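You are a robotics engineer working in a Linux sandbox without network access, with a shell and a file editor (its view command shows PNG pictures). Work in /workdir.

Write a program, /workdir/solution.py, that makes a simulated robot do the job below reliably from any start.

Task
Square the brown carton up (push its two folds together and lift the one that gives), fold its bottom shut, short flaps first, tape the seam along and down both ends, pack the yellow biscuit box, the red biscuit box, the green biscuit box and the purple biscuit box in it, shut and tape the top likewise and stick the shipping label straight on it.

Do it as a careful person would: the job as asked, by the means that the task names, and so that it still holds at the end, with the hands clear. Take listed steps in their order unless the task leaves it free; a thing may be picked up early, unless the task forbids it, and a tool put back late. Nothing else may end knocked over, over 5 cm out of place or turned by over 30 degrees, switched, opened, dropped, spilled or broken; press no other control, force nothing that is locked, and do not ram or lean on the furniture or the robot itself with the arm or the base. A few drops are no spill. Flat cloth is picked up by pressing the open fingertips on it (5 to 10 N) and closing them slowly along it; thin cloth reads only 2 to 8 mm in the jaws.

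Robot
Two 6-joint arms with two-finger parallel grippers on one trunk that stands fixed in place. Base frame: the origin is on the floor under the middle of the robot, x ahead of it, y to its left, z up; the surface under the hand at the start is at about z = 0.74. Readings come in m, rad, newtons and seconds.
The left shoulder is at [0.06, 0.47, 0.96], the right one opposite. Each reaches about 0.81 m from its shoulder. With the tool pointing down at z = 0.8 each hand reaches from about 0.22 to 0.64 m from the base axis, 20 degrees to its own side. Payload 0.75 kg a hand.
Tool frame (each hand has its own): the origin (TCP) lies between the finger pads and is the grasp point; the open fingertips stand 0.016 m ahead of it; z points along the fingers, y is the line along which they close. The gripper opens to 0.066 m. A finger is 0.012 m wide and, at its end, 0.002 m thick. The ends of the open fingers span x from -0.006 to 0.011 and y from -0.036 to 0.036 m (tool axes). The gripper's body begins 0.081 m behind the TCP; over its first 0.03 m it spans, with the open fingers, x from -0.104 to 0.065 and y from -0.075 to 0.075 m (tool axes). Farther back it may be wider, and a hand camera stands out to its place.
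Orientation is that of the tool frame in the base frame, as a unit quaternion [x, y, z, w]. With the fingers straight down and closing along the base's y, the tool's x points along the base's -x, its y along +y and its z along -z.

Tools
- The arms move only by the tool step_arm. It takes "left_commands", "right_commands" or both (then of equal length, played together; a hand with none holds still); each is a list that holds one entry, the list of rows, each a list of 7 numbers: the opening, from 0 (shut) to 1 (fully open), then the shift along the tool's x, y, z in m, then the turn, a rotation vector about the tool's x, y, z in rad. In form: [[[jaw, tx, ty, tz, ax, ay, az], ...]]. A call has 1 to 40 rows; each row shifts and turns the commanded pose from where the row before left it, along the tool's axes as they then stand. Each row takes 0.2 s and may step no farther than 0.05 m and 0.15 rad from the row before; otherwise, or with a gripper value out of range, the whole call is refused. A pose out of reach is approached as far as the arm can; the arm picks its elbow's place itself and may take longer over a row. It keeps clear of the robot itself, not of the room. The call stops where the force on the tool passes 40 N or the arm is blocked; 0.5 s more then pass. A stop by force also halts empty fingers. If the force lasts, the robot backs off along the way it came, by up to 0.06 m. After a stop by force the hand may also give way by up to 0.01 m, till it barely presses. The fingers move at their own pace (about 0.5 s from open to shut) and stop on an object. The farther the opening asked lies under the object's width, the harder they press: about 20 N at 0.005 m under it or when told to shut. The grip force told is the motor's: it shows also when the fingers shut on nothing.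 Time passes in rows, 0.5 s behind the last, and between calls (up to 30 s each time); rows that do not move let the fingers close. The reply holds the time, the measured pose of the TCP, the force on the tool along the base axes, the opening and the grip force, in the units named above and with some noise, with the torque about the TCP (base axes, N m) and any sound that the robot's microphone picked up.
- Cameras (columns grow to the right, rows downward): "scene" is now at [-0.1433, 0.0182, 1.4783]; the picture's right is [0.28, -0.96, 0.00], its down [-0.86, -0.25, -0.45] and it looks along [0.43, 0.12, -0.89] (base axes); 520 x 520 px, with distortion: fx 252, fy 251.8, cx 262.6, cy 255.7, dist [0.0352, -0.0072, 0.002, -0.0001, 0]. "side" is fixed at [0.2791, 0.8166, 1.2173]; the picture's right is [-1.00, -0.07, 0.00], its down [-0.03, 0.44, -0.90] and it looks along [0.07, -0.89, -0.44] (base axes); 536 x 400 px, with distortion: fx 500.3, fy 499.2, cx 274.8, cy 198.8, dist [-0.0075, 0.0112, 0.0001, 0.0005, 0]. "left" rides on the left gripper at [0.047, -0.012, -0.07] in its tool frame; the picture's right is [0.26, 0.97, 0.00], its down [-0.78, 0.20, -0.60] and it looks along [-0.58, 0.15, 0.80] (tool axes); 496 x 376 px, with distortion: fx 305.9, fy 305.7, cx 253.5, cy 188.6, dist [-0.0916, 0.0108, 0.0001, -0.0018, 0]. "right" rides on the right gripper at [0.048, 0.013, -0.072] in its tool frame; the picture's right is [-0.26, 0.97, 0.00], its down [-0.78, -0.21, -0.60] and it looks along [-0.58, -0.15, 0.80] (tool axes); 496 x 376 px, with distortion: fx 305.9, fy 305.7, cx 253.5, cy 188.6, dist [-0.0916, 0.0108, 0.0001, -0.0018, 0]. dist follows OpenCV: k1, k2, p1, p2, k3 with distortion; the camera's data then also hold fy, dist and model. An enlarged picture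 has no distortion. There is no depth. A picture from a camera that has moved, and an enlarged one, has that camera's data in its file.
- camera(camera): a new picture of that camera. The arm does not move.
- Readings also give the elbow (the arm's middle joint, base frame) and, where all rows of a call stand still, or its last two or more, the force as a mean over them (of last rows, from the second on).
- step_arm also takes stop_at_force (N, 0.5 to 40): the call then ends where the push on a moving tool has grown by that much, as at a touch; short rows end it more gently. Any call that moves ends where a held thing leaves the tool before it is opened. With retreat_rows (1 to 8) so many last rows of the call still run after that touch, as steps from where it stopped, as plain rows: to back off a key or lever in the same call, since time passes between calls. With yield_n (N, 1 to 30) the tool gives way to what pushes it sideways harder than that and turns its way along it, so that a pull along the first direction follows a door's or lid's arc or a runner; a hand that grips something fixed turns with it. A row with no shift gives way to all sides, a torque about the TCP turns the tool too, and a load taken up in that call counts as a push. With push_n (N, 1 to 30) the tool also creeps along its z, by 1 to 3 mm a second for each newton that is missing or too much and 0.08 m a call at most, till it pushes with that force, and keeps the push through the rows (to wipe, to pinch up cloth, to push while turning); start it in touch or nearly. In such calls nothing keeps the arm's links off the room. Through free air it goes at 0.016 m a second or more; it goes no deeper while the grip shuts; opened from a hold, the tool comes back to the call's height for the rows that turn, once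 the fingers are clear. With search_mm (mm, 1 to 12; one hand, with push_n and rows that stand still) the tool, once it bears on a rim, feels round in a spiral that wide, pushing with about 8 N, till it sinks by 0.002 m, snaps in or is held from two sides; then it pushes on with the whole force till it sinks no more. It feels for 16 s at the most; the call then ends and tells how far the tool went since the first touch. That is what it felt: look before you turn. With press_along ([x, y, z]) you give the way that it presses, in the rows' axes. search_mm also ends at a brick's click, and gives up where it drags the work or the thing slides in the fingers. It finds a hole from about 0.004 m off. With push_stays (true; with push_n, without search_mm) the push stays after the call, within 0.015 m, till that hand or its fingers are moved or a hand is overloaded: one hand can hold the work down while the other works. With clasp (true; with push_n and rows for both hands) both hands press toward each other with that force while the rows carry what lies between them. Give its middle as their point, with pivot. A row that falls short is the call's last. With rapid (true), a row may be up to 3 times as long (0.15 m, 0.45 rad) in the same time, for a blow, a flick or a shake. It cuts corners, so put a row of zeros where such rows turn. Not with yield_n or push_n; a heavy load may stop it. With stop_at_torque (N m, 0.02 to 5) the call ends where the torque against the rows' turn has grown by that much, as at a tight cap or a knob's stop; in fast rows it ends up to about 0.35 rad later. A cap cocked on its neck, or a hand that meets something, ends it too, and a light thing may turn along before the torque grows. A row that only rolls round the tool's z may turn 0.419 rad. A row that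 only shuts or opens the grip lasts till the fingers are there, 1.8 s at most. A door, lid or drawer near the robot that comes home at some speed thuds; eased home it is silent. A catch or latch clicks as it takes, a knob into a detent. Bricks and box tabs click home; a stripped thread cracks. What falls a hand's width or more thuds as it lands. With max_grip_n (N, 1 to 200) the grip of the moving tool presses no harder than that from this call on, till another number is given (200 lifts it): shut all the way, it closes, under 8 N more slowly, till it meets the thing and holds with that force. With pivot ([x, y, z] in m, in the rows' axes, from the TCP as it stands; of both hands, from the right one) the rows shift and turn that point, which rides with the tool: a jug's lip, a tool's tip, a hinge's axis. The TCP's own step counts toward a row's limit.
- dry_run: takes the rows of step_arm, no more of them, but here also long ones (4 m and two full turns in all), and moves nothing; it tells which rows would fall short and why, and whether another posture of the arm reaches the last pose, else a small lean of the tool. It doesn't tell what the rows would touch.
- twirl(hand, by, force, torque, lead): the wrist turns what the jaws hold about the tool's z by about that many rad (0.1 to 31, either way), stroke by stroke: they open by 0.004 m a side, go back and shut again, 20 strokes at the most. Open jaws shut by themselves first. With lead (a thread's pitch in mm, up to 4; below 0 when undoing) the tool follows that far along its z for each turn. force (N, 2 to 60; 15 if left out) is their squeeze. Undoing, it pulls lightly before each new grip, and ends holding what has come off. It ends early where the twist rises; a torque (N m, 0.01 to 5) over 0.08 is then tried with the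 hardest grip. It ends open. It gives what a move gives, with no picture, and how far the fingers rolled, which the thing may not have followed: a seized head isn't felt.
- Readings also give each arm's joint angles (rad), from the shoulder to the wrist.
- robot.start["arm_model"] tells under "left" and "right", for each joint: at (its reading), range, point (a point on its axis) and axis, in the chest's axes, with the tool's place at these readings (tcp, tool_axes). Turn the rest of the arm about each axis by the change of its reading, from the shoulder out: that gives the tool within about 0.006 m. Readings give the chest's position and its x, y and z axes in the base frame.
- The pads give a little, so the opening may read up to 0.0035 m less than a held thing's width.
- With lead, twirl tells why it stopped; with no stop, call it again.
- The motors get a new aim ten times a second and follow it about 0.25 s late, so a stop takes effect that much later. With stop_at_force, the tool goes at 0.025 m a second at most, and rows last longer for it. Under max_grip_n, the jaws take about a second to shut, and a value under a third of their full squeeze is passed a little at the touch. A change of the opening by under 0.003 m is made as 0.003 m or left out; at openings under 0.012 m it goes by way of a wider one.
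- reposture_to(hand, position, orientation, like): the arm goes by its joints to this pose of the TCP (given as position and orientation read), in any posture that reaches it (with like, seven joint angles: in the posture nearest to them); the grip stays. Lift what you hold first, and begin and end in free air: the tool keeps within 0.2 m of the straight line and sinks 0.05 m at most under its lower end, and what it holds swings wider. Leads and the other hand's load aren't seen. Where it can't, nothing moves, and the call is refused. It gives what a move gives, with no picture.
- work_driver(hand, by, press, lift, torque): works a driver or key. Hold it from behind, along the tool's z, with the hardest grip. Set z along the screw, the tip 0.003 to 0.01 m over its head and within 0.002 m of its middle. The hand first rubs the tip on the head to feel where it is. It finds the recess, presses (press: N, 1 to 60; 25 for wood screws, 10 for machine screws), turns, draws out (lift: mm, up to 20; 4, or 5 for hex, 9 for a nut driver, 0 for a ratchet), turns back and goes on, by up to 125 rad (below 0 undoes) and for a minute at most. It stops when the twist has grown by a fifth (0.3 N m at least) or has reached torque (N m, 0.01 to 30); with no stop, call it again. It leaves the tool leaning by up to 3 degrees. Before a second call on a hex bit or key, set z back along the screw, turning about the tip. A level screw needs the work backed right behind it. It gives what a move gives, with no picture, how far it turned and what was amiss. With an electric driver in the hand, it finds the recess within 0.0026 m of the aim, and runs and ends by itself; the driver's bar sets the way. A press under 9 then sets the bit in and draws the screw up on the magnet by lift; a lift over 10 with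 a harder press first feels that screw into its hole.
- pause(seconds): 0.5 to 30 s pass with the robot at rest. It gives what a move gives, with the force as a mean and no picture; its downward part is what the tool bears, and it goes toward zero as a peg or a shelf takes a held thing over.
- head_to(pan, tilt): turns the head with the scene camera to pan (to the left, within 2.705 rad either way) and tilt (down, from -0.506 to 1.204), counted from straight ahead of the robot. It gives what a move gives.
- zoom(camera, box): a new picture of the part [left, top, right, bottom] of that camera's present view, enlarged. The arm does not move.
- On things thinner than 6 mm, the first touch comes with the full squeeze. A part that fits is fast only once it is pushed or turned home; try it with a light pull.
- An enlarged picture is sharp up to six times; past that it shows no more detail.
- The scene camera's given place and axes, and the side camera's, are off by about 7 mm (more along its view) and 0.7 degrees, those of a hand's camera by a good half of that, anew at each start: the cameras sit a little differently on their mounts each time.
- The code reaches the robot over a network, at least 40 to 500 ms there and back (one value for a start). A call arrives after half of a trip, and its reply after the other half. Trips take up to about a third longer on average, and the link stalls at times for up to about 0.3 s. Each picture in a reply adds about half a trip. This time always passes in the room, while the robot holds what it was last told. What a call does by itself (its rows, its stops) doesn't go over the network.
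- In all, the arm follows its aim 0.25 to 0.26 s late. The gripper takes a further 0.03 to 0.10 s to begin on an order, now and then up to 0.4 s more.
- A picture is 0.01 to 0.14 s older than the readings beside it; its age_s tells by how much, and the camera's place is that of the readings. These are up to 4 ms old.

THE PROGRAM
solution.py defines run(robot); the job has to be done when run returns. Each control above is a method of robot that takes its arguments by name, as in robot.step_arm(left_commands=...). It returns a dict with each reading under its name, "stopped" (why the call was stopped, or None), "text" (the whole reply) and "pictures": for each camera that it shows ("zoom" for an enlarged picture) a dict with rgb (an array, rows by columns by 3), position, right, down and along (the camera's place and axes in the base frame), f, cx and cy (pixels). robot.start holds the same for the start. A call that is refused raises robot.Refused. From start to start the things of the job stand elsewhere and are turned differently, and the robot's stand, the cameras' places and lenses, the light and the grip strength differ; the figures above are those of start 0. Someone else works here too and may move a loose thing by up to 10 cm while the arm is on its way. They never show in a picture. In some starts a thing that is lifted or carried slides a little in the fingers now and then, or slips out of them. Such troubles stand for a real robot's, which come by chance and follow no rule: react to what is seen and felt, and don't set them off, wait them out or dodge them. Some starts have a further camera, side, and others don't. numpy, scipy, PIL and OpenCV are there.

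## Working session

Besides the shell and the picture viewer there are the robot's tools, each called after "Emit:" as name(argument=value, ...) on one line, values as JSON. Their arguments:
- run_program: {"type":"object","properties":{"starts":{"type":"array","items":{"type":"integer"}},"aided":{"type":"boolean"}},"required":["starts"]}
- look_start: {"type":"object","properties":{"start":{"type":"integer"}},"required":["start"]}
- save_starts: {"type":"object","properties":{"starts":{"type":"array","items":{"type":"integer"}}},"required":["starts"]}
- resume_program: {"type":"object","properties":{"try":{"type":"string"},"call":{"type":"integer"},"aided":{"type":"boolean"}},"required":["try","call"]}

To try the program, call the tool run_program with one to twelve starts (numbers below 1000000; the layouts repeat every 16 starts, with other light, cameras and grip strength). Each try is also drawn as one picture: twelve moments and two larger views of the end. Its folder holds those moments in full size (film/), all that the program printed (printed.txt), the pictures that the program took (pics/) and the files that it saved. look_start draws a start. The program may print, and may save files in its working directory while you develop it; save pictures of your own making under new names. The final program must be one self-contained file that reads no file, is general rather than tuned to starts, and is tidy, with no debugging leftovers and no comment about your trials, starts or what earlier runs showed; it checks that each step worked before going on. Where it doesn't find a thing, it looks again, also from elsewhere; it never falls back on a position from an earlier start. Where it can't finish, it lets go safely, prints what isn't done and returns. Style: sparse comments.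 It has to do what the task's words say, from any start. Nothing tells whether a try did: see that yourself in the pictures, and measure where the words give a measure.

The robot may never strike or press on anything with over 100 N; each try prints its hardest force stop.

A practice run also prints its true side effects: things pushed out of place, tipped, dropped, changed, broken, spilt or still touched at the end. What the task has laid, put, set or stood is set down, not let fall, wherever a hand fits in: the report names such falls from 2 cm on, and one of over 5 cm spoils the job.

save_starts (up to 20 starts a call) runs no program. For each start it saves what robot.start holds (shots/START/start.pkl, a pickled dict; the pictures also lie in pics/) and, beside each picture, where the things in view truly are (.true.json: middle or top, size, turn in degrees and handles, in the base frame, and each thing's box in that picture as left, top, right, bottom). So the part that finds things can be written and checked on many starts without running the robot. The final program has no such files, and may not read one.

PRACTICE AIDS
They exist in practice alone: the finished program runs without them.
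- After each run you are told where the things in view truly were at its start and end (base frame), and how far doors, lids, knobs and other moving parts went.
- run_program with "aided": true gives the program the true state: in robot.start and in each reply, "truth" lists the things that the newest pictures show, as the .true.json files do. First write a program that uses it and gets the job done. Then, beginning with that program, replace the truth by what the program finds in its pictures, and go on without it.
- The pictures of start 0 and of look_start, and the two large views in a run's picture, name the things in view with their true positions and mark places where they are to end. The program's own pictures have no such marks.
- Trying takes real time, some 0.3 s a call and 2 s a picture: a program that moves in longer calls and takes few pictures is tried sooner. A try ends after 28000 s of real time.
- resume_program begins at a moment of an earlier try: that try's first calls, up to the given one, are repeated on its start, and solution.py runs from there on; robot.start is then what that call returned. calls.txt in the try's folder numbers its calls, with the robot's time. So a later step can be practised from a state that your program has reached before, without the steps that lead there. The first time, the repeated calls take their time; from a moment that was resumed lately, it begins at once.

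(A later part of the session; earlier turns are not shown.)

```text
truly, at the start (base frame, m): brown carton middle [0.38, -0.048, 0.742], turned -90.0 degrees; yellow biscuit box middle [0.381, 0.138, 0.756], turned 106.0 degrees; brown carton inside top [0.34, -0.048, 0.811], turned -90.0 degrees; red biscuit box middle [0.577, -0.03, 0.756], turned 4.0 degrees; green biscuit box middle [0.578, -0.138, 0.756], turned 176.0 degrees; purple biscuit box middle [0.565, -0.239, 0.756], turned -2.0 degrees; shipping label middle [0.483, 0.15, 0.815], turned -90.0 degrees; red tape gun middle [0.434, -0.377, 0.769], turned 0.0 degrees; brown carton back top flap middle [0.46, -0.182, 0.75], turned to 0.0 degrees (shut 90.0, open 0.0); brown carton back wall middle [0.38, -0.182, 0.75], turned to 178.0 degrees (shut 90.0, open 0.0); brown carton back bottom flap middle [0.3, -0.182, 0.75], turned to 0.0 degrees (shut 90.0, open 0.0); chocolate tart middle [0.333, 0.287, 0.759], turned -90.0 degrees; cashew cookie middle [0.391, 0.287, 0.759], turned 4.0 degrees; brown carton left bottom flap middle [0.304, -0.015, 0.748], turned to 0.0 degrees (shut 90.0, open 0.0); label feeder middle [0.521, 0.15, 0.777], turned -90.0 degrees; brown carton left wall middle [0.38, -0.015, 0.748], turned to 2.0 degrees (shut 90.0, open 0.0)
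truly, at the end (base frame, m): brown carton middle [0.34, -0.013, 0.88], turned -86.0 degrees; yellow biscuit box middle [0.302, 0.492, 0.756], turned 19.0 degrees; brown carton inside top [0.379, -0.011, 0.811], turned -86.0 degrees; red biscuit box middle [0.577, -0.03, 0.756], turned 4.0 degrees; green biscuit box middle [0.578, -0.138, 0.756], turned 176.0 degrees; purple biscuit box middle [0.565, -0.239, 0.756], turned -2.0 degrees; shipping label middle [0.483, 0.15, 0.815], turned -90.0 degrees; tiffin handle middle [0.37, 0.545, 0.769], turned -90.0 degrees; black thumb nut middle [0.289, 0.551, 0.749], turned -41.0 degrees; cashew cookie middle [0.333, 0.394, 0.759], turned -100.0 degrees; baked pineapple tart middle [0.391, 0.403, 0.759], turned 51.0 degrees; baked pineapple tart middle [0.333, 0.345, 0.759], turned 4.0 degrees; chocolate tart middle [0.391, 0.345, 0.759], turned -43.0 degrees; chocolate tart middle [0.449, 0.403, 0.759], turned 4.0 degrees; red tape gun middle [0.435, -0.383, 0.769], turned -7.0 degrees; chocolate tart middle [0.333, 0.287, 0.759], turned -90.0 degrees
truly, parts that move: brown carton back top flap turns from 90 (shut) to 0 (open) degrees: 0 at the start, 0 to 1.3 on the way, 1.3 at the end; brown carton back wall turns from 90 (shut) to 0 (open) degrees: 178 at the start, 45 to 178 on the way, 91.4 at the end; brown carton back bottom flap turns from 90 (shut) to 0 (open) degrees: 0 at the start, -2.5 to 90.4 on the way, 89.2 at the end; brown carton left bottom flap turns from 90 (shut) to 0 (open) degrees: 0 at the start, -0.5 to 142.2 on the way, 90 at the end; brown carton left wall turns from 90 (shut) to 0 (open) degrees: 2 at the start, 2 to 135 on the way, 88.6 at the end; brown carton front top flap turns from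 90 (shut) to 0 (open) degrees: 0 at the start, -2.6 to 1.8 on the way, -1.2 at the end; brown carton left top flap turns from 90 (shut) to 0 (open) degrees: 0 at the start, 0 to 0 on the way, 0 at the end; brown carton front bottom flap turns from 90 (shut) to 0 (open) degrees: 0 at the start, -0.5 to 90.4 on the way, 90.3 at the end

start 5: the program ran to its end; ended at 667 s after 272 calls; force stops 1, the hardest at 41 N; side effects: none; picture: runs/087_start5/film.png
truly, at the start (base frame, m): brown carton middle [0.33, -0.098, 0.742], turned -90.0 degrees; yellow biscuit box middle [0.515, -0.037, 0.756], turned 2.0 degrees; brown carton inside top [0.29, -0.098, 0.811], turned -90.0 degrees; red biscuit box middle [0.515, -0.121, 0.756], turned -1.0 degrees; green biscuit box middle [0.515, -0.205, 0.756], turned 1.0 degrees; purple biscuit box middle [0.498, -0.303, 0.756], turned 60.0 degrees; shipping label middle [0.433, 0.1, 0.815], turned -90.0 degrees; brown carton back wall middle [0.33, -0.232, 0.75], turned to 178.0 degrees (shut 90.0, open 0.0); brown carton back top flap middle [0.41, -0.232, 0.75], turned to 0.0 degrees (shut 90.0, open 0.0); brown carton back bottom flap middle [0.25, -0.232, 0.75], turned to 0.0 degrees (shut 90.0, open 0.0); brown carton left bottom flap middle [0.254, -0.065, 0.748], turned to 0.0 degrees (shut 90.0, open 0.0); brown carton left wall middle [0.33, -0.065, 0.748], turned to 2.0 degrees (shut 90.0, open 0.0); red tape gun middle [0.383, -0.427, 0.769], turned 0.0 degrees; brown carton front top flap middle [0.41, -0.098, 0.742], turned to 0.0 degrees (shut 90.0, open 0.0); label feeder middle [0.471, 0.1, 0.777], turned -90.0 degrees; brown carton front bottom flap middle [0.25, -0.098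, 0.742], turned to 0.0 degrees (shut 90.0, open 0.0)
truly, at the end (base frame, m): brown carton middle [0.327, -0.123, 0.742], turned -90.0 degrees; yellow biscuit box middle [0.515, -0.037, 0.756], turned 2.0 degrees; brown carton inside top [0.287, -0.123, 0.811], turned -90.0 degrees; red biscuit box middle [0.515, -0.121, 0.756], turned -1.0 degrees; green biscuit box middle [0.515, -0.205, 0.756], turned 1.0 degrees; purple biscuit box middle [0.498, -0.303, 0.756], turned 60.0 degrees; shipping label middle [0.433, 0.1, 0.815], turned -90.0 degrees; tiffin handle middle [0.32, 0.495, 0.769], turned -90.0 degrees; black thumb nut middle [0.25, 0.463, 0.749], turned -90.0 degrees; red tape gun middle [0.383, -0.427, 0.769], turned 0.0 degrees; cashew cookie middle [0.283, 0.353, 0.759], turned -90.0 degrees; yellow tiffin tier middle [0.295, 0.65, 0.755], turned 0.0 degrees; baked pineapple tart middle [0.341, 0.353, 0.759], turned 51.0 degrees; tiffin carrier base middle [0.44, 0.5, 0.803], turned -90.0 degrees; chocolate tart middle [0.399, 0.353, 0.759], turned 4.0 degrees; baked pineapple tart middle [0.283, 0.295, 0.759], turned 4.0 degrees
truly, parts that move: brown carton back wall turns from 90 (shut) to 0 (open) degrees: 178 at the start, 178 to 178 on the way, 178 at the end; brown carton back top flap turns from 90 (shut) to 0 (open) degrees: 0 at the start, 0 to 0 on the way, 0 at the end; brown carton back bottom flap turns from 90 (shut) to 0 (open) degrees: 0 at the start, 0 to 0 on the way, 0 at the end; brown carton left bottom flap turns from 90 (shut) to 0 (open) degrees: 0 at the start, 0 to 0 on the way, 0 at the end; brown carton left wall turns from 90 (shut) to 0 (open) degrees: 2 at the start, 2 to 2 on the way, 2 at the end; brown carton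 front top flap turns from 90 (shut) to 0 (open) degrees: 0 at the start, 0 to 0.1 on the way, 0.1 at the end; brown carton front bottom flap turns from 90 (shut) to 0 (open) degrees: 0 at the start, 0 to 0.2 on the way, 0.2 at the end; brown carton left top flap turns from 90 (shut) to 0 (open) degrees: 0 at the start, 0 to 0 on the way, 0 at the end

start 6: the program ran to its end; ended at 424 s after 195 calls; force stops 3, the hardest at 69 N; side effects: none; picture: runs/087_start6/film.png
truly, at the start (base frame, m): yellow biscuit box middle [0.523, 0.175, 0.756], turned 85.0 degrees; brown carton inside top [0.331, -0.008, 0.811], turned -114.0 degrees; red biscuit box middle [0.538, 0.074, 0.756], turned -81.0 degrees; green biscuit box middle [0.541, -0.07, 0.756], turned -31.0 degrees; purple biscuit box middle [0.534, -0.194, 0.756], turned -35.0 degrees; shipping label middle [0.345, 0.192, 0.815], turned -82.0 degrees; label feeder middle [0.382, 0.197, 0.777], turned -82.0 degrees; brown carton left bottom flap middle [0.31, 0.037, 0.748], turned to 0.0 degrees (shut 90.0, open 0.0); brown carton left wall middle [0.38, 0.006, 0.748], turned to 2.0 degrees (shut 90.0, open 0.0); brown carton front bottom flap middle [0.294, 0.009, 0.742], turned to 0.0 degrees (shut 90.0, open 0.0); cashew cookie middle [0.341, 0.337, 0.759], turned 4.0 degrees; chocolate tart middle [0.283, 0.337, 0.759], turned -90.0 degrees; cashew cookie middle [0.399, 0.337, 0.759], turned 51.0 degrees; brown carton left top flap middle [0.45, -0.024, 0.748], turned to 0.0 degrees (shut 90.0, open 0.0); baked pineapple tart middle [0.457, 0.337, 0.759], turned -43.0 degrees; brown carton front top flap middle [0.44, -0.056, 0.742], turned to 0.0 degrees (shut 90.0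, open 0.0)
truly, at the end (base frame, m): brown carton middle [0.322, -0.022, 0.742], turned -90.0 degrees; yellow biscuit box middle [0.523, 0.175, 0.756], turned 85.0 degrees; brown carton inside top [0.283, -0.022, 0.811], turned -90.0 degrees; red biscuit box middle [0.538, 0.074, 0.756], turned -81.0 degrees; green biscuit box middle [0.541, -0.07, 0.756], turned -31.0 degrees; purple biscuit box middle [0.534, -0.194, 0.756], turned -35.0 degrees; shipping label middle [0.345, 0.192, 0.815], turned -82.0 degrees; cashew cookie middle [0.283, 0.453, 0.759], turned -90.0 degrees; tiffin handle middle [0.32, 0.595, 0.769], turned -90.0 degrees; baked pineapple tart middle [0.341, 0.453, 0.759], turned 51.0 degrees; black thumb nut middle [0.25, 0.563, 0.749], turned -90.0 degrees; baked pineapple tart middle [0.283, 0.395, 0.759], turned 4.0 degrees; chocolate tart middle [0.341, 0.395, 0.759], turned -43.0 degrees; chocolate tart middle [0.399, 0.453, 0.759], turned 4.0 degrees; chocolate tart middle [0.283, 0.337, 0.759], turned -90.0 degrees; chocolate tart middle [0.399, 0.395, 0.759], turned 51.0 degrees
truly, parts that move: brown carton left bottom flap turns from 90 (shut) to 0 (open) degrees: 0 at the start, 0 to 0 on the way, 0 at the end; brown carton left wall turns from 90 (shut) to 0 (open) degrees: 2 at the start, 2 to 2 on the way, 2 at the end; brown carton front bottom flap turns from 90 (shut) to 0 (open) degrees: 0 at the start, 0 to 0.1 on the way, 0.1 at the end; brown carton left top flap turns from 90 (shut) to 0 (open) degrees: 0 at the start, 0 to 0 on the way, 0 at the end; brown carton front top flap turns from 90 (shut) to 0 (open) degrees: 0 at the start, 0 to 0.1 on the way, 0.1 at the end; brown carton back wall turns from 90 (shut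) to 0 (open) degrees: 178 at the start, 178 to 178 on the way, 178 at the end; brown carton back top flap turns from 90 (shut) to 0 (open) degrees: 0 at the start, 0 to 0 on the way, 0 at the end; brown carton back bottom flap turns from 90 (shut) to 0 (open) degrees: 0 at the start, 0 to 0 on the way, 0 at the end

start 8: the program ran to its end; ended at 2341 s after 1209 calls; force stops 1, the hardest at 41 N; side effects: none; picture: runs/087_start8/film.png
truly, at the start (base frame, m): brown carton middle [0.3, 0.022, 0.742], turned -78.0 degrees; yellow biscuit box middle [0.351, 0.206, 0.756], turned 88.0 degrees; brown carton inside top [0.261, 0.013, 0.811], turned -78.0 degrees; red biscuit box middle [0.521, 0.059, 0.756], turned 8.0 degrees; green biscuit box middle [0.512, -0.09, 0.756], turned 178.0 degrees; purple biscuit box middle [0.556, -0.197, 0.756], turned -39.0 degrees; shipping label middle [0.478, 0.17, 0.815], turned -79.0 degrees; brown carton back wall middle [0.328, -0.111, 0.75], turned to 178.0 degrees (shut 90.0, open 0.0); brown carton back bottom flap middle [0.249, -0.127, 0.75], turned to 0.0 degrees (shut 90.0, open 0.0); label feeder middle [0.515, 0.178, 0.777], turned -79.0 degrees; brown carton back top flap middle [0.406, -0.094, 0.75], turned to 0.0 degrees (shut 90.0, open 0.0); cashew cookie middle [0.341, 0.337, 0.759], turned 4.0 degrees; cashew cookie middle [0.399, 0.337, 0.759], turned 51.0 degrees; brown carton left top flap middle [0.368, 0.069, 0.748], turned to 0.0 degrees (shut 90.0, open 0.0); chocolate tart middle [0.283, 0.337, 0.759], turned -90.0 degrees; baked pineapple tart middle [0.457, 0.337, 0.759], turned -43.0 degrees
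truly, at the end (base frame, m): brown carton middle [0.434, 0.001, 0.787], turned -62.0 degrees; yellow biscuit box middle [0.358, 0.039, 0.764], turned 29.0 degrees; brown carton inside top [0.373, -0.032, 0.748], turned -62.0 degrees; red biscuit box middle [0.386, -0.019, 0.793], turned 21.0 degrees; green biscuit box middle [0.389, -0.017, 0.76], turned -151.0 degrees; purple biscuit box middle [0.418, -0.077, 0.764], turned -161.0 degrees; shipping label middle [0.34, -0.046, 0.835], turned -152.0 degrees; cashew cookie middle [0.283, 0.453, 0.759], turned -90.0 degrees; tiffin handle middle [0.32, 0.595, 0.769], turned -90.0 degrees; baked pineapple tart middle [0.341, 0.453, 0.759], turned 51.0 degrees; black thumb nut middle [0.25, 0.563, 0.749], turned -90.0 degrees; baked pineapple tart middle [0.283, 0.395, 0.759], turned 4.0 degrees; chocolate tart middle [0.341, 0.395, 0.759], turned -43.0 degrees; chocolate tart middle [0.399, 0.453, 0.759], turned 4.0 degrees; chocolate tart middle [0.283, 0.337, 0.759], turned -90.0 degrees; chocolate tart middle [0.399, 0.395, 0.759], turned 51.0 degrees
truly, parts that move: brown carton back wall turns from 90 (shut) to 0 (open) degrees: 178 at the start, 45 to 178 on the way, 89.7 at the end; brown carton back bottom flap turns from 90 (shut) to 0 (open) degrees: 0 at the start, -0.6 to 90.5 on the way, 90 at the end; brown carton back top flap turns from 90 (shut) to 0 (open) degrees: 0 at the start, 0 to 90.4 on the way, 90.3 at the end; brown carton left top flap turns from 90 (shut) to 0 (open) degrees: 0 at the start, -0.2 to 134.7 on the way, 90 at the end; brown carton left wall turns from 90 (shut) to 0 (open) degrees: 2 at the start, 2 to 135 on the way, 90.3 at the end; brown carton left bottom flap turns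 from 90 (shut) to 0 (open) degrees: 0 at the start, -0.7 to 142.6 on the way, 89.7 at the end; brown carton front top flap turns from 90 (shut) to 0 (open) degrees: 0 at the start, -73.5 to 90.4 on the way, 89.7 at the end; brown carton front bottom flap turns from 90 (shut) to 0 (open) degrees: 0 at the start, -0.8 to 90.5 on the way, 90 at the end

start 10: the program ran to its end; ended at 1792 s after 1032 calls; force stops 0; side effects: none; picture: runs/087_start10/film.png
truly, at the start (base frame, m): brown carton middle [0.335, -0.001, 0.742], turned -83.0 degrees; yellow biscuit box middle [0.562, 0.095, 0.756], turned 179.0 degrees; brown carton inside top [0.295, -0.005, 0.811], turned -83.0 degrees; red biscuit box middle [0.645, 0.204, 0.756], turned 90.0 degrees; green biscuit box middle [0.542, -0.033, 0.756], turned 80.0 degrees; purple biscuit box middle [0.574, -0.139, 0.756], turned 3.0 degrees; shipping label middle [0.47, 0.246, 0.815], turned -92.0 degrees; brown carton back wall middle [0.35, -0.135, 0.75], turned to 178.0 degrees (shut 90.0, open 0.0); brown carton back top flap middle [0.43, -0.126, 0.75], turned to 0.0 degrees (shut 90.0, open 0.0); label feeder middle [0.507, 0.245, 0.777], turned -92.0 degrees; brown carton back bottom flap middle [0.271, -0.144, 0.75], turned to 0.0 degrees (shut 90.0, open 0.0); brown carton left top flap middle [0.407, 0.04, 0.748], turned to 0.0 degrees (shut 90.0, open 0.0); red tape gun middle [0.49, -0.255, 0.769], turned -4.0 degrees; brown carton left wall middle [0.331, 0.032, 0.748], turned to 2.0 degrees (shut 90.0, open 0.0); brown carton front top flap middle [0.414, 0.008, 0.742], turned to 0.0 degrees (shut 90.0, open 0.0); brown carton left bottom flap middle [0.255, 0.023,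 0.748], turned to 0.0 degrees (shut 90.0, open 0.0)
truly, at the end (base frame, m): brown carton middle [0.431, 0.0, 0.787], turned -61.0 degrees; yellow biscuit box middle [0.354, 0.038, 0.764], turned -153.0 degrees; brown carton inside top [0.37, -0.033, 0.748], turned -61.0 degrees; red biscuit box middle [0.413, -0.073, 0.764], turned -158.0 degrees; green biscuit box middle [0.388, -0.03, 0.796], turned 27.0 degrees; purple biscuit box middle [0.383, -0.009, 0.762], turned 28.0 degrees; shipping label middle [0.341, -0.047, 0.835], turned -151.0 degrees; cashew cookie middle [0.333, 0.503, 0.759], turned -90.0 degrees; baked pineapple tart middle [0.333, 0.445, 0.759], turned 4.0 degrees; baked pineapple tart middle [0.391, 0.503, 0.759], turned 51.0 degrees; chocolate tart middle [0.333, 0.387, 0.759], turned -90.0 degrees; black thumb nut middle [0.3, 0.613, 0.749], turned -90.0 degrees; chocolate tart middle [0.391, 0.445, 0.759], turned -43.0 degrees; tiffin handle middle [0.37, 0.645, 0.769], turned -90.0 degrees; cashew cookie middle [0.391, 0.387, 0.759], turned 4.0 degrees; chocolate tart middle [0.449, 0.503, 0.759], turned 4.0 degrees
truly, parts that move: brown carton back wall turns from 90 (shut) to 0 (open) degrees: 178 at the start, 45 to 178 on the way, 90.1 at the end; brown carton back top flap turns from 90 (shut) to 0 (open) degrees: 0 at the start, -1 to 90.5 on the way, 90.3 at the end; brown carton back bottom flap turns from 90 (shut) to 0 (open) degrees: 0 at the start, -0.3 to 90.5 on the way, 90 at the end; brown carton left top flap turns from 90 (shut) to 0 (open) degrees: 0 at the start, 0 to 134.7 on the way, 90 at the end; brown carton left wall turns from 90 (shut) to 0 (open) degrees: 2 at the start, 2 to 135 on the way, 89.9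 at the end; brown carton front top flap turns from 90 (shut) to 0 (open) degrees: 0 at the start, -72.4 to 90.5 on the way, 89.7 at the end; brown carton left bottom flap turns from 90 (shut) to 0 (open) degrees: 0 at the start, -0.8 to 141.7 on the way, 89.7 at the end; brown carton front bottom flap turns from 90 (shut) to 0 (open) degrees: 0 at the start, -0.6 to 90.4 on the way, 90 at the end

start 11: the program ran to its end; ended at 324 s after 169 calls; force stops 0; side effects: parcel chocolate on the floor; parcel chocolate was dropped, not set down; picture: runs/087_start11/film.png
truly, at the start (base frame, m): brown carton middle [0.316, -0.116, 0.742], turned -103.0 degrees; yellow biscuit box middle [0.323, 0.062, 0.756], turned -27.0 degrees; brown carton inside top [0.278, -0.107, 0.811], turned -103.0 degrees; red biscuit box middle [0.526, -0.102, 0.756], turned -23.0 degrees; green biscuit box middle [0.531, -0.201, 0.756], turned -23.0 degrees; purple biscuit box middle [0.451, -0.306, 0.756], turned 47.0 degrees; shipping label middle [0.483, 0.1, 0.815], turned -83.0 degrees; brown carton back top flap middle [0.363, -0.266, 0.75], turned to 0.0 degrees (shut 90.0, open 0.0); brown carton back wall middle [0.285, -0.247, 0.75], turned to 178.0 degrees (shut 90.0, open 0.0); red tape gun middle [0.353, -0.439, 0.769], turned 1.0 degrees; label feeder middle [0.521, 0.105, 0.777], turned -83.0 degrees; cashew cookie middle [0.341, 0.237, 0.759], turned 4.0 degrees; brown carton back bottom flap middle [0.207, -0.229, 0.75], turned to 0.0 degrees (shut 90.0, open 0.0); brown carton left wall middle [0.324, -0.084, 0.748], turned to 2.0 degrees (shut 90.0, open 0.0); cashew cookie middle [0.399, 0.237, 0.759], turned 51.0 degrees; chocolate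 tart middle [0.283, 0.237, 0.759], turned -90.0 degrees
truly, at the end (base frame, m): brown carton middle [0.316, -0.116, 0.742], turned -103.0 degrees; yellow biscuit box middle [0.323, 0.062, 0.756], turned -27.0 degrees; brown carton inside top [0.278, -0.107, 0.811], turned -103.0 degrees; red biscuit box middle [0.526, -0.102, 0.756], turned -23.0 degrees; green biscuit box middle [0.531, -0.201, 0.756], turned -23.0 degrees; purple biscuit box middle [0.252, -0.696, 0.025], turned -12.0 degrees; shipping label middle [0.483, 0.1, 0.815], turned -83.0 degrees; tiffin handle middle [0.32, 0.495, 0.769], turned -90.0 degrees; black thumb nut middle [0.25, 0.463, 0.749], turned -90.0 degrees; red tape gun middle [0.353, -0.439, 0.769], turned 1.0 degrees; cashew cookie middle [0.283, 0.353, 0.759], turned -90.0 degrees; baked pineapple tart middle [0.341, 0.353, 0.759], turned 51.0 degrees; yellow tiffin tier middle [0.295, 0.65, 0.755], turned 0.0 degrees; tiffin carrier base middle [0.44, 0.5, 0.803], turned -90.0 degrees; chocolate tart middle [0.399, 0.353, 0.759], turned 4.0 degrees; baked pineapple tart middle [0.283, 0.295, 0.759], turned 4.0 degrees
truly, parts that move: brown carton back top flap turns from 90 (shut) to 0 (open) degrees: 0 at the start, 0 to 0 on the way, 0 at the end; brown carton back wall turns from 90 (shut) to 0 (open) degrees: 178 at the start, 178 to 178 on the way, 178 at the end; brown carton back bottom flap turns from 90 (shut) to 0 (open) degrees: 0 at the start, 0 to 0 on the way, 0 at the end; brown carton left wall turns from 90 (shut) to 0 (open) degrees: 2 at the start, 2 to 2 on the way, 2 at the end; brown carton front top flap turns from 90 (shut) to 0 (open) degrees: 0 at the start, 0 to 0 on the way, 0 at the end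; brown carton left top flap turns from 90 (shut) to 0 (open) degrees: 0 at the start, 0 to 0 on the way, 0 at the end; brown carton left bottom flap turns from 90 (shut) to 0 (open) degrees: 0 at the start, 0 to 0 on the way, 0 at the end; brown carton front bottom flap turns from 90 (shut) to 0 (open) degrees: 0 at the start, 0 to 0 on the way, 0 at the end

start 13: the program ran to its end; ended at 1957 s after 1195 calls; force stops 0; side effects: none; picture: runs/087_start13/film.png
truly, at the start (base frame, m): brown carton middle [0.386, -0.029, 0.742], turned -95.0 degrees; yellow biscuit box middle [0.396, 0.13, 0.756], turned -12.0 degrees; brown carton inside top [0.347, -0.025, 0.811], turned -95.0 degrees; red biscuit box middle [0.569, -0.09, 0.756], turned -87.0 degrees; green biscuit box middle [0.568, -0.182, 0.756], turned -11.0 degrees; purple biscuit box middle [0.569, -0.263, 0.756], turned -7.0 degrees; shipping label middle [0.521, 0.156, 0.815], turned -126.0 degrees; cashew cookie middle [0.391, 0.287, 0.759], turned 4.0 degrees; label feeder middle [0.551, 0.134, 0.777], turned -126.0 degrees; chocolate tart middle [0.333, 0.287, 0.759], turned -90.0 degrees; cashew cookie middle [0.449, 0.287, 0.759], turned 51.0 degrees; brown carton left wall middle [0.389, 0.004, 0.748], turned to 2.0 degrees (shut 90.0, open 0.0); brown carton left bottom flap middle [0.313, 0.01, 0.748], turned to 0.0 degrees (shut 90.0, open 0.0); baked pineapple tart middle [0.507, 0.287, 0.759], turned -43.0 degrees; brown carton left top flap middle [0.465, -0.002, 0.748], turned to 0.0 degrees (shut 90.0, open 0.0); chocolate tart middle [0.391, 0.345, 0.759], turned -43.0 degrees
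truly, at the end (base frame, m): brown carton middle [0.428, 0.0, 0.787], turned -63.0 degrees; yellow biscuit box middle [0.415, -0.07, 0.764], turned 24.0 degrees; brown carton inside top [0.367, -0.031, 0.748], turned -63.0 degrees; red biscuit box middle [0.389, -0.023, 0.793], turned -153.0 degrees; green biscuit box middle [0.35, 0.036, 0.764], turned 32.0 degrees; purple biscuit box middle [0.385, -0.013, 0.76], turned 27.0 degrees; shipping label middle [0.341, -0.049, 0.835], turned -153.0 degrees; tiffin handle middle [0.37, 0.545, 0.769], turned -90.0 degrees; black thumb nut middle [0.3, 0.513, 0.749], turned -90.0 degrees; cashew cookie middle [0.333, 0.403, 0.759], turned -90.0 degrees; baked pineapple tart middle [0.391, 0.403, 0.759], turned 51.0 degrees; baked pineapple tart middle [0.333, 0.345, 0.759], turned 4.0 degrees; chocolate tart middle [0.391, 0.345, 0.759], turned -43.0 degrees; chocolate tart middle [0.449, 0.403, 0.759], turned 4.0 degrees; red tape gun middle [0.422, -0.386, 0.769], turned -6.0 degrees; chocolate tart middle [0.333, 0.287, 0.759], turned -90.0 degrees
truly, parts that move: brown carton left wall turns from 90 (shut) to 0 (open) degrees: 2 at the start, 2 to 135 on the way, 90 at the end; brown carton left bottom flap turns from 90 (shut) to 0 (open) degrees: 0 at the start, -0.1 to 142.2 on the way, 89.7 at the end; brown carton left top flap turns from 90 (shut) to 0 (open) degrees: 0 at the start, 0 to 134.6 on the way, 90 at the end; brown carton front bottom flap turns from 90 (shut) to 0 (open) degrees: 0 at the start, 0 to 90.6 on the way, 90 at the end; brown carton front top flap turns from 90 (shut) to 0 (open) degrees: 0 at the start, -71.4 to 90.4 on the way, 90 at the end; brown carton back wall turns from 90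 (shut) to 0 (open) degrees: 178 at the start, 45 to 178 on the way, 90 at the end; brown carton back bottom flap turns from 90 (shut) to 0 (open) degrees: 0 at the start, 0 to 90.6 on the way, 90 at the end; brown carton back top flap turns from 90 (shut) to 0 (open) degrees: 0 at the start, -0.5 to 90.4 on the way, 90.3 at the end

start 14: the program ran to its end; ended at 1830 s after 863 calls; force stops 0; side effects: none; picture: runs/087_start14/film.png
truly, at the start (base frame, m): yellow biscuit box middle [0.601, 0.156, 0.756], turned -3.0 degrees; brown carton inside top [0.312, 0.117, 0.811], turned -85.0 degrees; red biscuit box middle [0.565, 0.079, 0.756], turned -1.0 degrees; green biscuit box middle [0.576, -0.008, 0.756], turned 27.0 degrees; purple biscuit box middle [0.583, -0.091, 0.756], turned -177.0 degrees; shipping label middle [0.535, 0.295, 0.815], turned -99.0 degrees; brown carton back wall middle [0.364, -0.013, 0.75], turned to 178.0 degrees (shut 90.0, open 0.0); brown carton right wall middle [0.367, -0.046, 0.744], turned to 2.0 degrees (shut 90.0, open 0.0); brown carton back bottom flap middle [0.284, -0.021, 0.75], turned to 0.0 degrees (shut 90.0, open 0.0); cashew cookie middle [0.449, 0.437, 0.759], turned 51.0 degrees; brown carton right bottom flap middle [0.291, -0.053, 0.744], turned to -0.0 degrees (shut 90.0, open 0.0); cashew cookie middle [0.391, 0.437, 0.759], turned 4.0 degrees; label feeder middle [0.572, 0.29, 0.777], turned -99.0 degrees; baked pineapple tart middle [0.507, 0.437, 0.759], turned -43.0 degrees; brown carton back top flap middle [0.444, -0.006, 0.75], turned to 0.0 degrees (shut 90.0, open 0.0); brown carton right top flap middle [0.443, -0.039, 0.744], turned to -0.0 degrees (shut 90.0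, open 0.0)
truly, at the end (base frame, m): brown carton middle [0.436, 0.002, 0.787], turned -62.0 degrees; yellow biscuit box middle [0.363, 0.042, 0.764], turned 30.0 degrees; brown carton inside top [0.375, -0.03, 0.748], turned -62.0 degrees; red biscuit box middle [0.393, -0.013, 0.76], turned 29.0 degrees; green biscuit box middle [0.397, -0.02, 0.793], turned 26.0 degrees; purple biscuit box middle [0.419, -0.072, 0.764], turned -159.0 degrees; shipping label middle [0.343, -0.046, 0.835], turned -153.0 degrees; baked pineapple tart middle [0.333, 0.495, 0.759], turned 4.0 degrees; cashew cookie middle [0.333, 0.553, 0.759], turned -90.0 degrees; chocolate tart middle [0.333, 0.437, 0.759], turned -90.0 degrees; chocolate tart middle [0.391, 0.495, 0.759], turned -43.0 degrees; baked pineapple tart middle [0.391, 0.553, 0.759], turned 51.0 degrees; cashew cookie middle [0.391, 0.437, 0.759], turned 4.0 degrees; tart board middle [0.42, 0.495, 0.744], turned -90.0 degrees; chocolate tart middle [0.449, 0.495, 0.759], turned 51.0 degrees; black thumb nut middle [0.3, 0.663, 0.749], turned -90.0 degrees
truly, parts that move: brown carton back wall turns from 90 (shut) to 0 (open) degrees: 178 at the start, 45 to 178 on the way, 89.6 at the end; brown carton right wall turns from 90 (shut) to 0 (open) degrees: 2 at the start, 2 to 135 on the way, 90.4 at the end; brown carton back bottom flap turns from 90 (shut) to 0 (open) degrees: 0 at the start, -0.3 to 90.4 on the way, 90 at the end; brown carton right bottom flap turns from 90 (shut) to 0 (open) degrees: -0 at the start, -0.3 to 140.8 on the way, 89.7 at the end; brown carton back top flap turns from 90 (shut) to 0 (open) degrees: 0 at the start, -0.4 to 90.4 on the way, 90.3 at the end; brown carton right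 top flap turns from 90 (shut) to 0 (open) degrees: -0 at the start, -0 to 134.6 on the way, 90 at the end; brown carton front bottom flap turns from 90 (shut) to 0 (open) degrees: 0 at the start, -0.4 to 90.4 on the way, 90 at the end; brown carton left wall turns from 90 (shut) to 0 (open) degrees: 2 at the start, 2 to 135 on the way, 90.4 at the end

start 15: the program ran to its end; ended at 964 s after 520 calls; force stops 0; side effects: none; picture: runs/087_start15/film.png
truly, at the start (base frame, m): brown carton middle [0.287, 0.097, 0.742], turned -64.0 degrees; yellow biscuit box middle [0.284, 0.282, 0.756], turned -77.0 degrees; brown carton inside top [0.251, 0.08, 0.811], turned -64.0 degrees; red biscuit box middle [0.523, 0.06, 0.756], turned 114.0 degrees; green biscuit box middle [0.538, -0.086, 0.756], turned 123.0 degrees; purple biscuit box middle [0.477, 0.183, 0.756], turned 13.0 degrees; shipping label middle [0.493, 0.319, 0.815], turned -92.0 degrees; brown carton back wall middle [0.345, -0.024, 0.75], turned to 178.0 degrees (shut 90.0, open 0.0); brown carton back bottom flap middle [0.273, -0.059, 0.75], turned to 0.0 degrees (shut 90.0, open 0.0); brown carton back top flap middle [0.417, 0.01, 0.75], turned to 0.0 degrees (shut 90.0, open 0.0); red tape gun middle [0.375, -0.229, 0.769], turned 1.0 degrees; brown carton front bottom flap middle [0.215, 0.063, 0.742], turned to 0.0 degrees (shut 90.0, open 0.0); brown carton front top flap middle [0.359, 0.132, 0.742], turned to 0.0 degrees (shut 90.0, open 0.0); brown carton left wall middle [0.273, 0.127, 0.748], turned to 2.0 degrees (shut 90.0, open 0.0); brown carton left bottom flap middle [0.204, 0.094, 0.748], turned to 0.0 degrees (shut 90.0, open 0.0); brown carton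 left top flap middle [0.341, 0.16, 0.748], turned to 0.0 degrees (shut 90.0, open 0.0)
truly, at the end (base frame, m): brown carton middle [0.339, -0.033, 0.787], turned -96.0 degrees; yellow biscuit box middle [0.387, 0.278, 0.756], turned 180.0 degrees; brown carton inside top [0.27, -0.025, 0.748], turned -96.0 degrees; red biscuit box middle [0.523, 0.06, 0.756], turned 114.0 degrees; green biscuit box middle [0.538, -0.086, 0.756], turned 123.0 degrees; purple biscuit box middle [0.51, 0.181, 0.756], turned 0.0 degrees; shipping label middle [0.493, 0.319, 0.815], turned -92.0 degrees; baked pineapple tart middle [0.283, 0.495, 0.759], turned 4.0 degrees; cashew cookie middle [0.283, 0.553, 0.759], turned -90.0 degrees; chocolate tart middle [0.283, 0.437, 0.759], turned -90.0 degrees; chocolate tart middle [0.341, 0.495, 0.759], turned -43.0 degrees; baked pineapple tart middle [0.341, 0.553, 0.759], turned 51.0 degrees; cashew cookie middle [0.341, 0.437, 0.759], turned 4.0 degrees; chocolate tart middle [0.399, 0.495, 0.759], turned 51.0 degrees; tart board middle [0.37, 0.495, 0.744], turned -90.0 degrees; chocolate tart middle [0.399, 0.553, 0.759], turned 4.0 degrees
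truly, parts that move: brown carton back wall turns from 90 (shut) to 0 (open) degrees: 178 at the start, 45 to 178 on the way, 91.2 at the end; brown carton back bottom flap turns from 90 (shut) to 0 (open) degrees: 0 at the start, -0.9 to 90.4 on the way, 89.8 at the end; brown carton back top flap turns from 90 (shut) to 0 (open) degrees: 0 at the start, -0.1 to 5.4 on the way, 0.6 at the end; brown carton front bottom flap turns from 90 (shut) to 0 (open) degrees: 0 at the start, -0.9 to 90.4 on the way, 90.2 at the end; brown carton front top flap turns from 90 (shut) to 0 (open) degrees: 0 at the start, -0.9 to 26.7 on the way, 18.5 at the end; brown carton left wall turns from 90 (shut) to 0 (open) degrees: 2 at the start, 2 to 135 on the way, 88.8 at the end; brown carton left bottom flap turns from 90 (shut) to 0 (open) degrees: 0 at the start, -0.2 to 142.5 on the way, 89.9 at the end; brown carton left top flap turns from 90 (shut) to 0 (open) degrees: 0 at the start, -1 to 1.5 on the way, 0.8 at the end
```

```bash
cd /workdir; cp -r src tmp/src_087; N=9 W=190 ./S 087
```

```text
== 0:  | step 1 squaring the carton try 3 call 230 t=536 real=1521
  aside purple right 0.5 -0.06 0
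  aside red left 0.51 0.25 0
!! 180 step_arm stopped in row 4 (right hand): the force on the tool passed its limit at 40 N (the readings are from 
!! TROUBLE 180 stopped in row 4 (right hand): the force on the tool passed its limit at 40 N (the readings are from after the ['square_up', 'open_up', 'square']
!! 200 step_arm stopped in row 2 (right hand): the force on the tool passed its limit at 54 N (the readings are from 
!! TROUBLE 200 stopped in row 2 (right hand): the force on the tool passed its limit at 54 N (the readings are from after the ['square_up', 'open_up', 'square', 'settle']
!! 222 step_arm stopped in row 5 (left hand): the force on the tool passed its limit at 46 N (the readings are from  
!! TROUBLE 222 stopped in row 5 (left hand): the force on the tool passed its limit at 46 N (the readings are from after the  ['square_up', 'open_up', 'square']
!! CRASH SystemError('stop') [('carry_out', 2063), ('job_note', 2179)]
== 1:  | step 1 squaring the carton try 3 call 202 t=441 real=1212
  aside green right 0.5 -0.2 -60
!! TROUBLE 127 the green box is not in the right hand ['make_room', 'set_aside', 'pick', 'check_grip']
  aside green right 0.53 -0.1 0
!! 171 step_arm stopped in row 3 (right hand): the force on the tool passed its limit at 40 N (the readings are from 
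!! TROUBLE 171 stopped in row 3 (right hand): the force on the tool passed its limit at 40 N (the readings are from after the ['square_up', 'bring', 'drag']
!! 194 step_arm stopped in row 6 (right hand): the force on the tool passed its limit at 40 N (the readings are from 
!! TROUBLE 194 stopped in row 6 (right hand): the force on the tool passed its limit at 40 N (the readings are from after the ['square_up', 'bring', 'drag']
!! CRASH SystemError('stop') [('carry_out', 2063), ('job_note', 2179)]
== 2:  | step 4 taping the bottom try 3 call 570 t=969 real=1369
  aside red left 0.38 0.17 0
!! TROUBLE 187 the carton did not open ['square_up', 'open_up', 'square']
  aside red left 0.4 0.17 0
!! 355 step_arm stopped in row 14 (right hand): the held thing left the tool; the commanded pose is now the measured 
!! TROUBLE 355 stopped in row 14 (right hand): the held thing left the tool; the commanded pose is now the measured one ['tape', 'press_and_tack', 'take_gun']
   447 heard: snap, rip
!! TROUBLE 553 the right hand cannot reach [0.26 0.08 1.16] ['tape', 'pin_and_strip', 'strip', 'roll_to', 'roll']
!! TROUBLE 564 the hands have no room for it ['make_room', 'tape', 'choose']
!! CRASH SystemError('stop') [('carry_out', 2063), ('job_note', 2179)]
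== 4:  | step 6 standing it top up try 3 call 570 t=1262 real=1872
  aside yellow left 0.38 0.16 0
!! TROUBLE 187 the yellow box is not in the left hand ['make_room', 'set_aside', 'pick', 'check_grip']
  aside yellow left 0.38 0.16 0
!! TROUBLE 208 the yellow box is not in the left hand ['make_room', 'set_aside', 'pick', 'check_grip']
!! 213 step_arm stopped in row 14 (left hand): the held thing left the tool; the commanded pose is now the measured  
!! TROUBLE 536 there is no free place for the yellow box ['make_room', 'set_aside']
!! TROUBLE 549 there is no free place for the yellow box ['make_room', 'set_aside']
!! TROUBLE 562 there is no free place for the yellow box ['make_room', 'set_aside']
!! CRASH SystemError('stop') [('carry_out', 2063), ('job_note', 2179)]
== 5:  | step 1 squaring the carton try 3 call 272 t=666 real=1182
!! TROUBLE 174 the carton did not stay open ['square_up']
!! 194 step_arm stopped in row 2 (right hand): the force on the tool passed its limit at 41 N (the readings are from 
!! TROUBLE 194 stopped in row 2 (right hand): the force on the tool passed its limit at 41 N (the readings are from after the ['square_up', 'bring', 'drag']
!! TROUBLE 264 the carton did not stay open ['square_up']
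!! CRASH SystemError('stop') [('carry_out', 2063), ('job_note', 2179)]
== 6:  | step 1 squaring the carton try 3 call 195 t=424 real=1021
!! 151 step_arm stopped in row 4 (left hand): the force on the tool passed its limit at 49 N (the readings are from  
!! TROUBLE 151 stopped in row 4 (left hand): the force on the tool passed its limit at 49 N (the readings are from after the  ['square_up', 'open_up', 'square']
!! 169 step_arm stopped in row 4 (left hand): the force on the tool passed its limit at 69 N (the readings are from  
!! TROUBLE 169 stopped in row 4 (left hand): the force on the tool passed its limit at 69 N (the readings are from after the  ['square_up', 'open_up', 'square']
!! 187 step_arm stopped in row 4 (left hand): the force on the tool passed its limit at 54 N (the readings are from  
!! TROUBLE 187 stopped in row 4 (left hand): the force on the tool passed its limit at 54 N (the readings are from after the  ['square_up', 'open_up', 'square']
!! CRASH SystemError('stop') [('carry_out', 2063), ('job_note', 2179)]
== 8:  | step 10 sticking the label on try 3 call 1209 t=2340 real=2287
!! 138 step_arm stopped in row 5 (left hand): the force on the tool passed its limit at 41 N (the readings are from  
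!! TROUBLE 138 stopped in row 5 (left hand): the force on the tool passed its limit at 41 N (the readings are from after the  ['square_up', 'open_up', 'square']
   336 heard: snap, rip
  491 tape 0.52 0.53 0.57 1.00 1.02
!! TROUBLE 496 the left end is not taped ['tape']
   1077 heard: snap, rip
!! TROUBLE 1159 the label was not found ['stick_label', 'loose_label', 'find']
!! TROUBLE 1184 the feeder has been moved ['stick_label', 'stick', 'peel', 'confirm']
!! TROUBLE 1201 the hands have no room for it ['stick_label', 'choose']
== 10:  | step 10 sticking the label on try 3 call 1032 t=1792 real=2039
!! TROUBLE 186 the carton did not stay open ['square_up']
   813 heard: snap, rip
!! TROUBLE 980 the label was not found ['stick_label', 'loose_label', 'find']
!! TROUBLE 1002 the feeder was not found ['stick_label', 'label', 'find']
!! TROUBLE 1024 the feeder was not found ['stick_label', 'label', 'find']
!! CRASH SystemError('stop') [('carry_out', 2063), ('job_note', 2179)]
== 11:  | step 1 squaring the carton try 2 call 153 t=293 real=1307
  aside purple right 0.51 -0.3 0
!! TROUBLE 124 the purple box is not in the right hand ['make_room', 'set_aside', 'pick', 'check_grip']
  aside purple right 0.51 -0.3 0
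!! TROUBLE 145 the purple box is not in the right hand ['make_room', 'set_aside', 'pick', 'check_grip']
!! CRASH KeyError('purple') [('carry_out', 2067), ('make_room', 1842), ('tip_over', 1997), ('choose', 1258), ('rehearse', 1992), ('top_up', 2009), ('stand_up', 1911), ('perform', 1270), ('ch
== 13:  | step 10 sticking the label on try 3 call 1195 t=1957 real=1890
  493 tape 1.05 1.04 1.04 1.04 1.04 1.03 1.04 1.04 1.04 1.03 1.02 1.03 1.03 1.05 1.03 1.04 1.04 1.04 1.02
  498 tape 1.03 1.03 1.02 1.01 1.02
  503 tape 1.00 1.01 0.99 1.02 1.02
!! TROUBLE 503 the seam is not taped ['tape']
!! TROUBLE 787 the red box is not in the right hand ['pack', 'pick', 'check_grip']
!! TROUBLE 811 the red box is not in the right hand ['pack', 'pick', 'check_grip']
  aside yellow left 0.4 0.17 0
  aside red right 0.59 -0.09 0
!! TROUBLE 1145 the label was not found ['stick_label', 'loose_label', 'find']
== 14:  | step 10 sticking the label on try 3 call 863 t=1830 real=2132
  aside green right 0.55 -0.04 0
!! 548 step_arm stopped in row 7 (right hand): the held thing left the tool; the commanded pose is now the measured  
!! TROUBLE 548 stopped in row 7 (right hand): the held thing left the tool; the commanded pose is now the measured one ['pack', 'pick']
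!! TROUBLE 811 the label was not found ['stick_label', 'loose_label', 'find']
!! TROUBLE 833 the feeder was not found ['stick_label', 'label', 'find']
!! TROUBLE 855 the feeder was not found ['stick_label', 'label', 'find']
!! CRASH SystemError('stop') [('carry_out', 2063), ('job_note', 2179)]
== 15:  | step 6 standing it top up try 3 call 520 t=964 real=1473
  aside purple left 0.51 0.18 0
  aside yellow left 0.39 0.28 0
!! TROUBLE 466 the flap is not in the left hand ['top_up', 'stand_up', 'stand', 'stand', 'pinch_both', 'check_grip']
!! TROUBLE 500 the flap is not in the right hand ['top_up', 'stand_up', 'stand', 'flare', 'flare', 'check_grip']
!! TROUBLE 512 the hands have no room for it ['make_room', 'top_up', 'stand_up', 'choose']
!! CRASH SystemError('stop') [('carry_out', 2063), ('job_note', 2179)]
```

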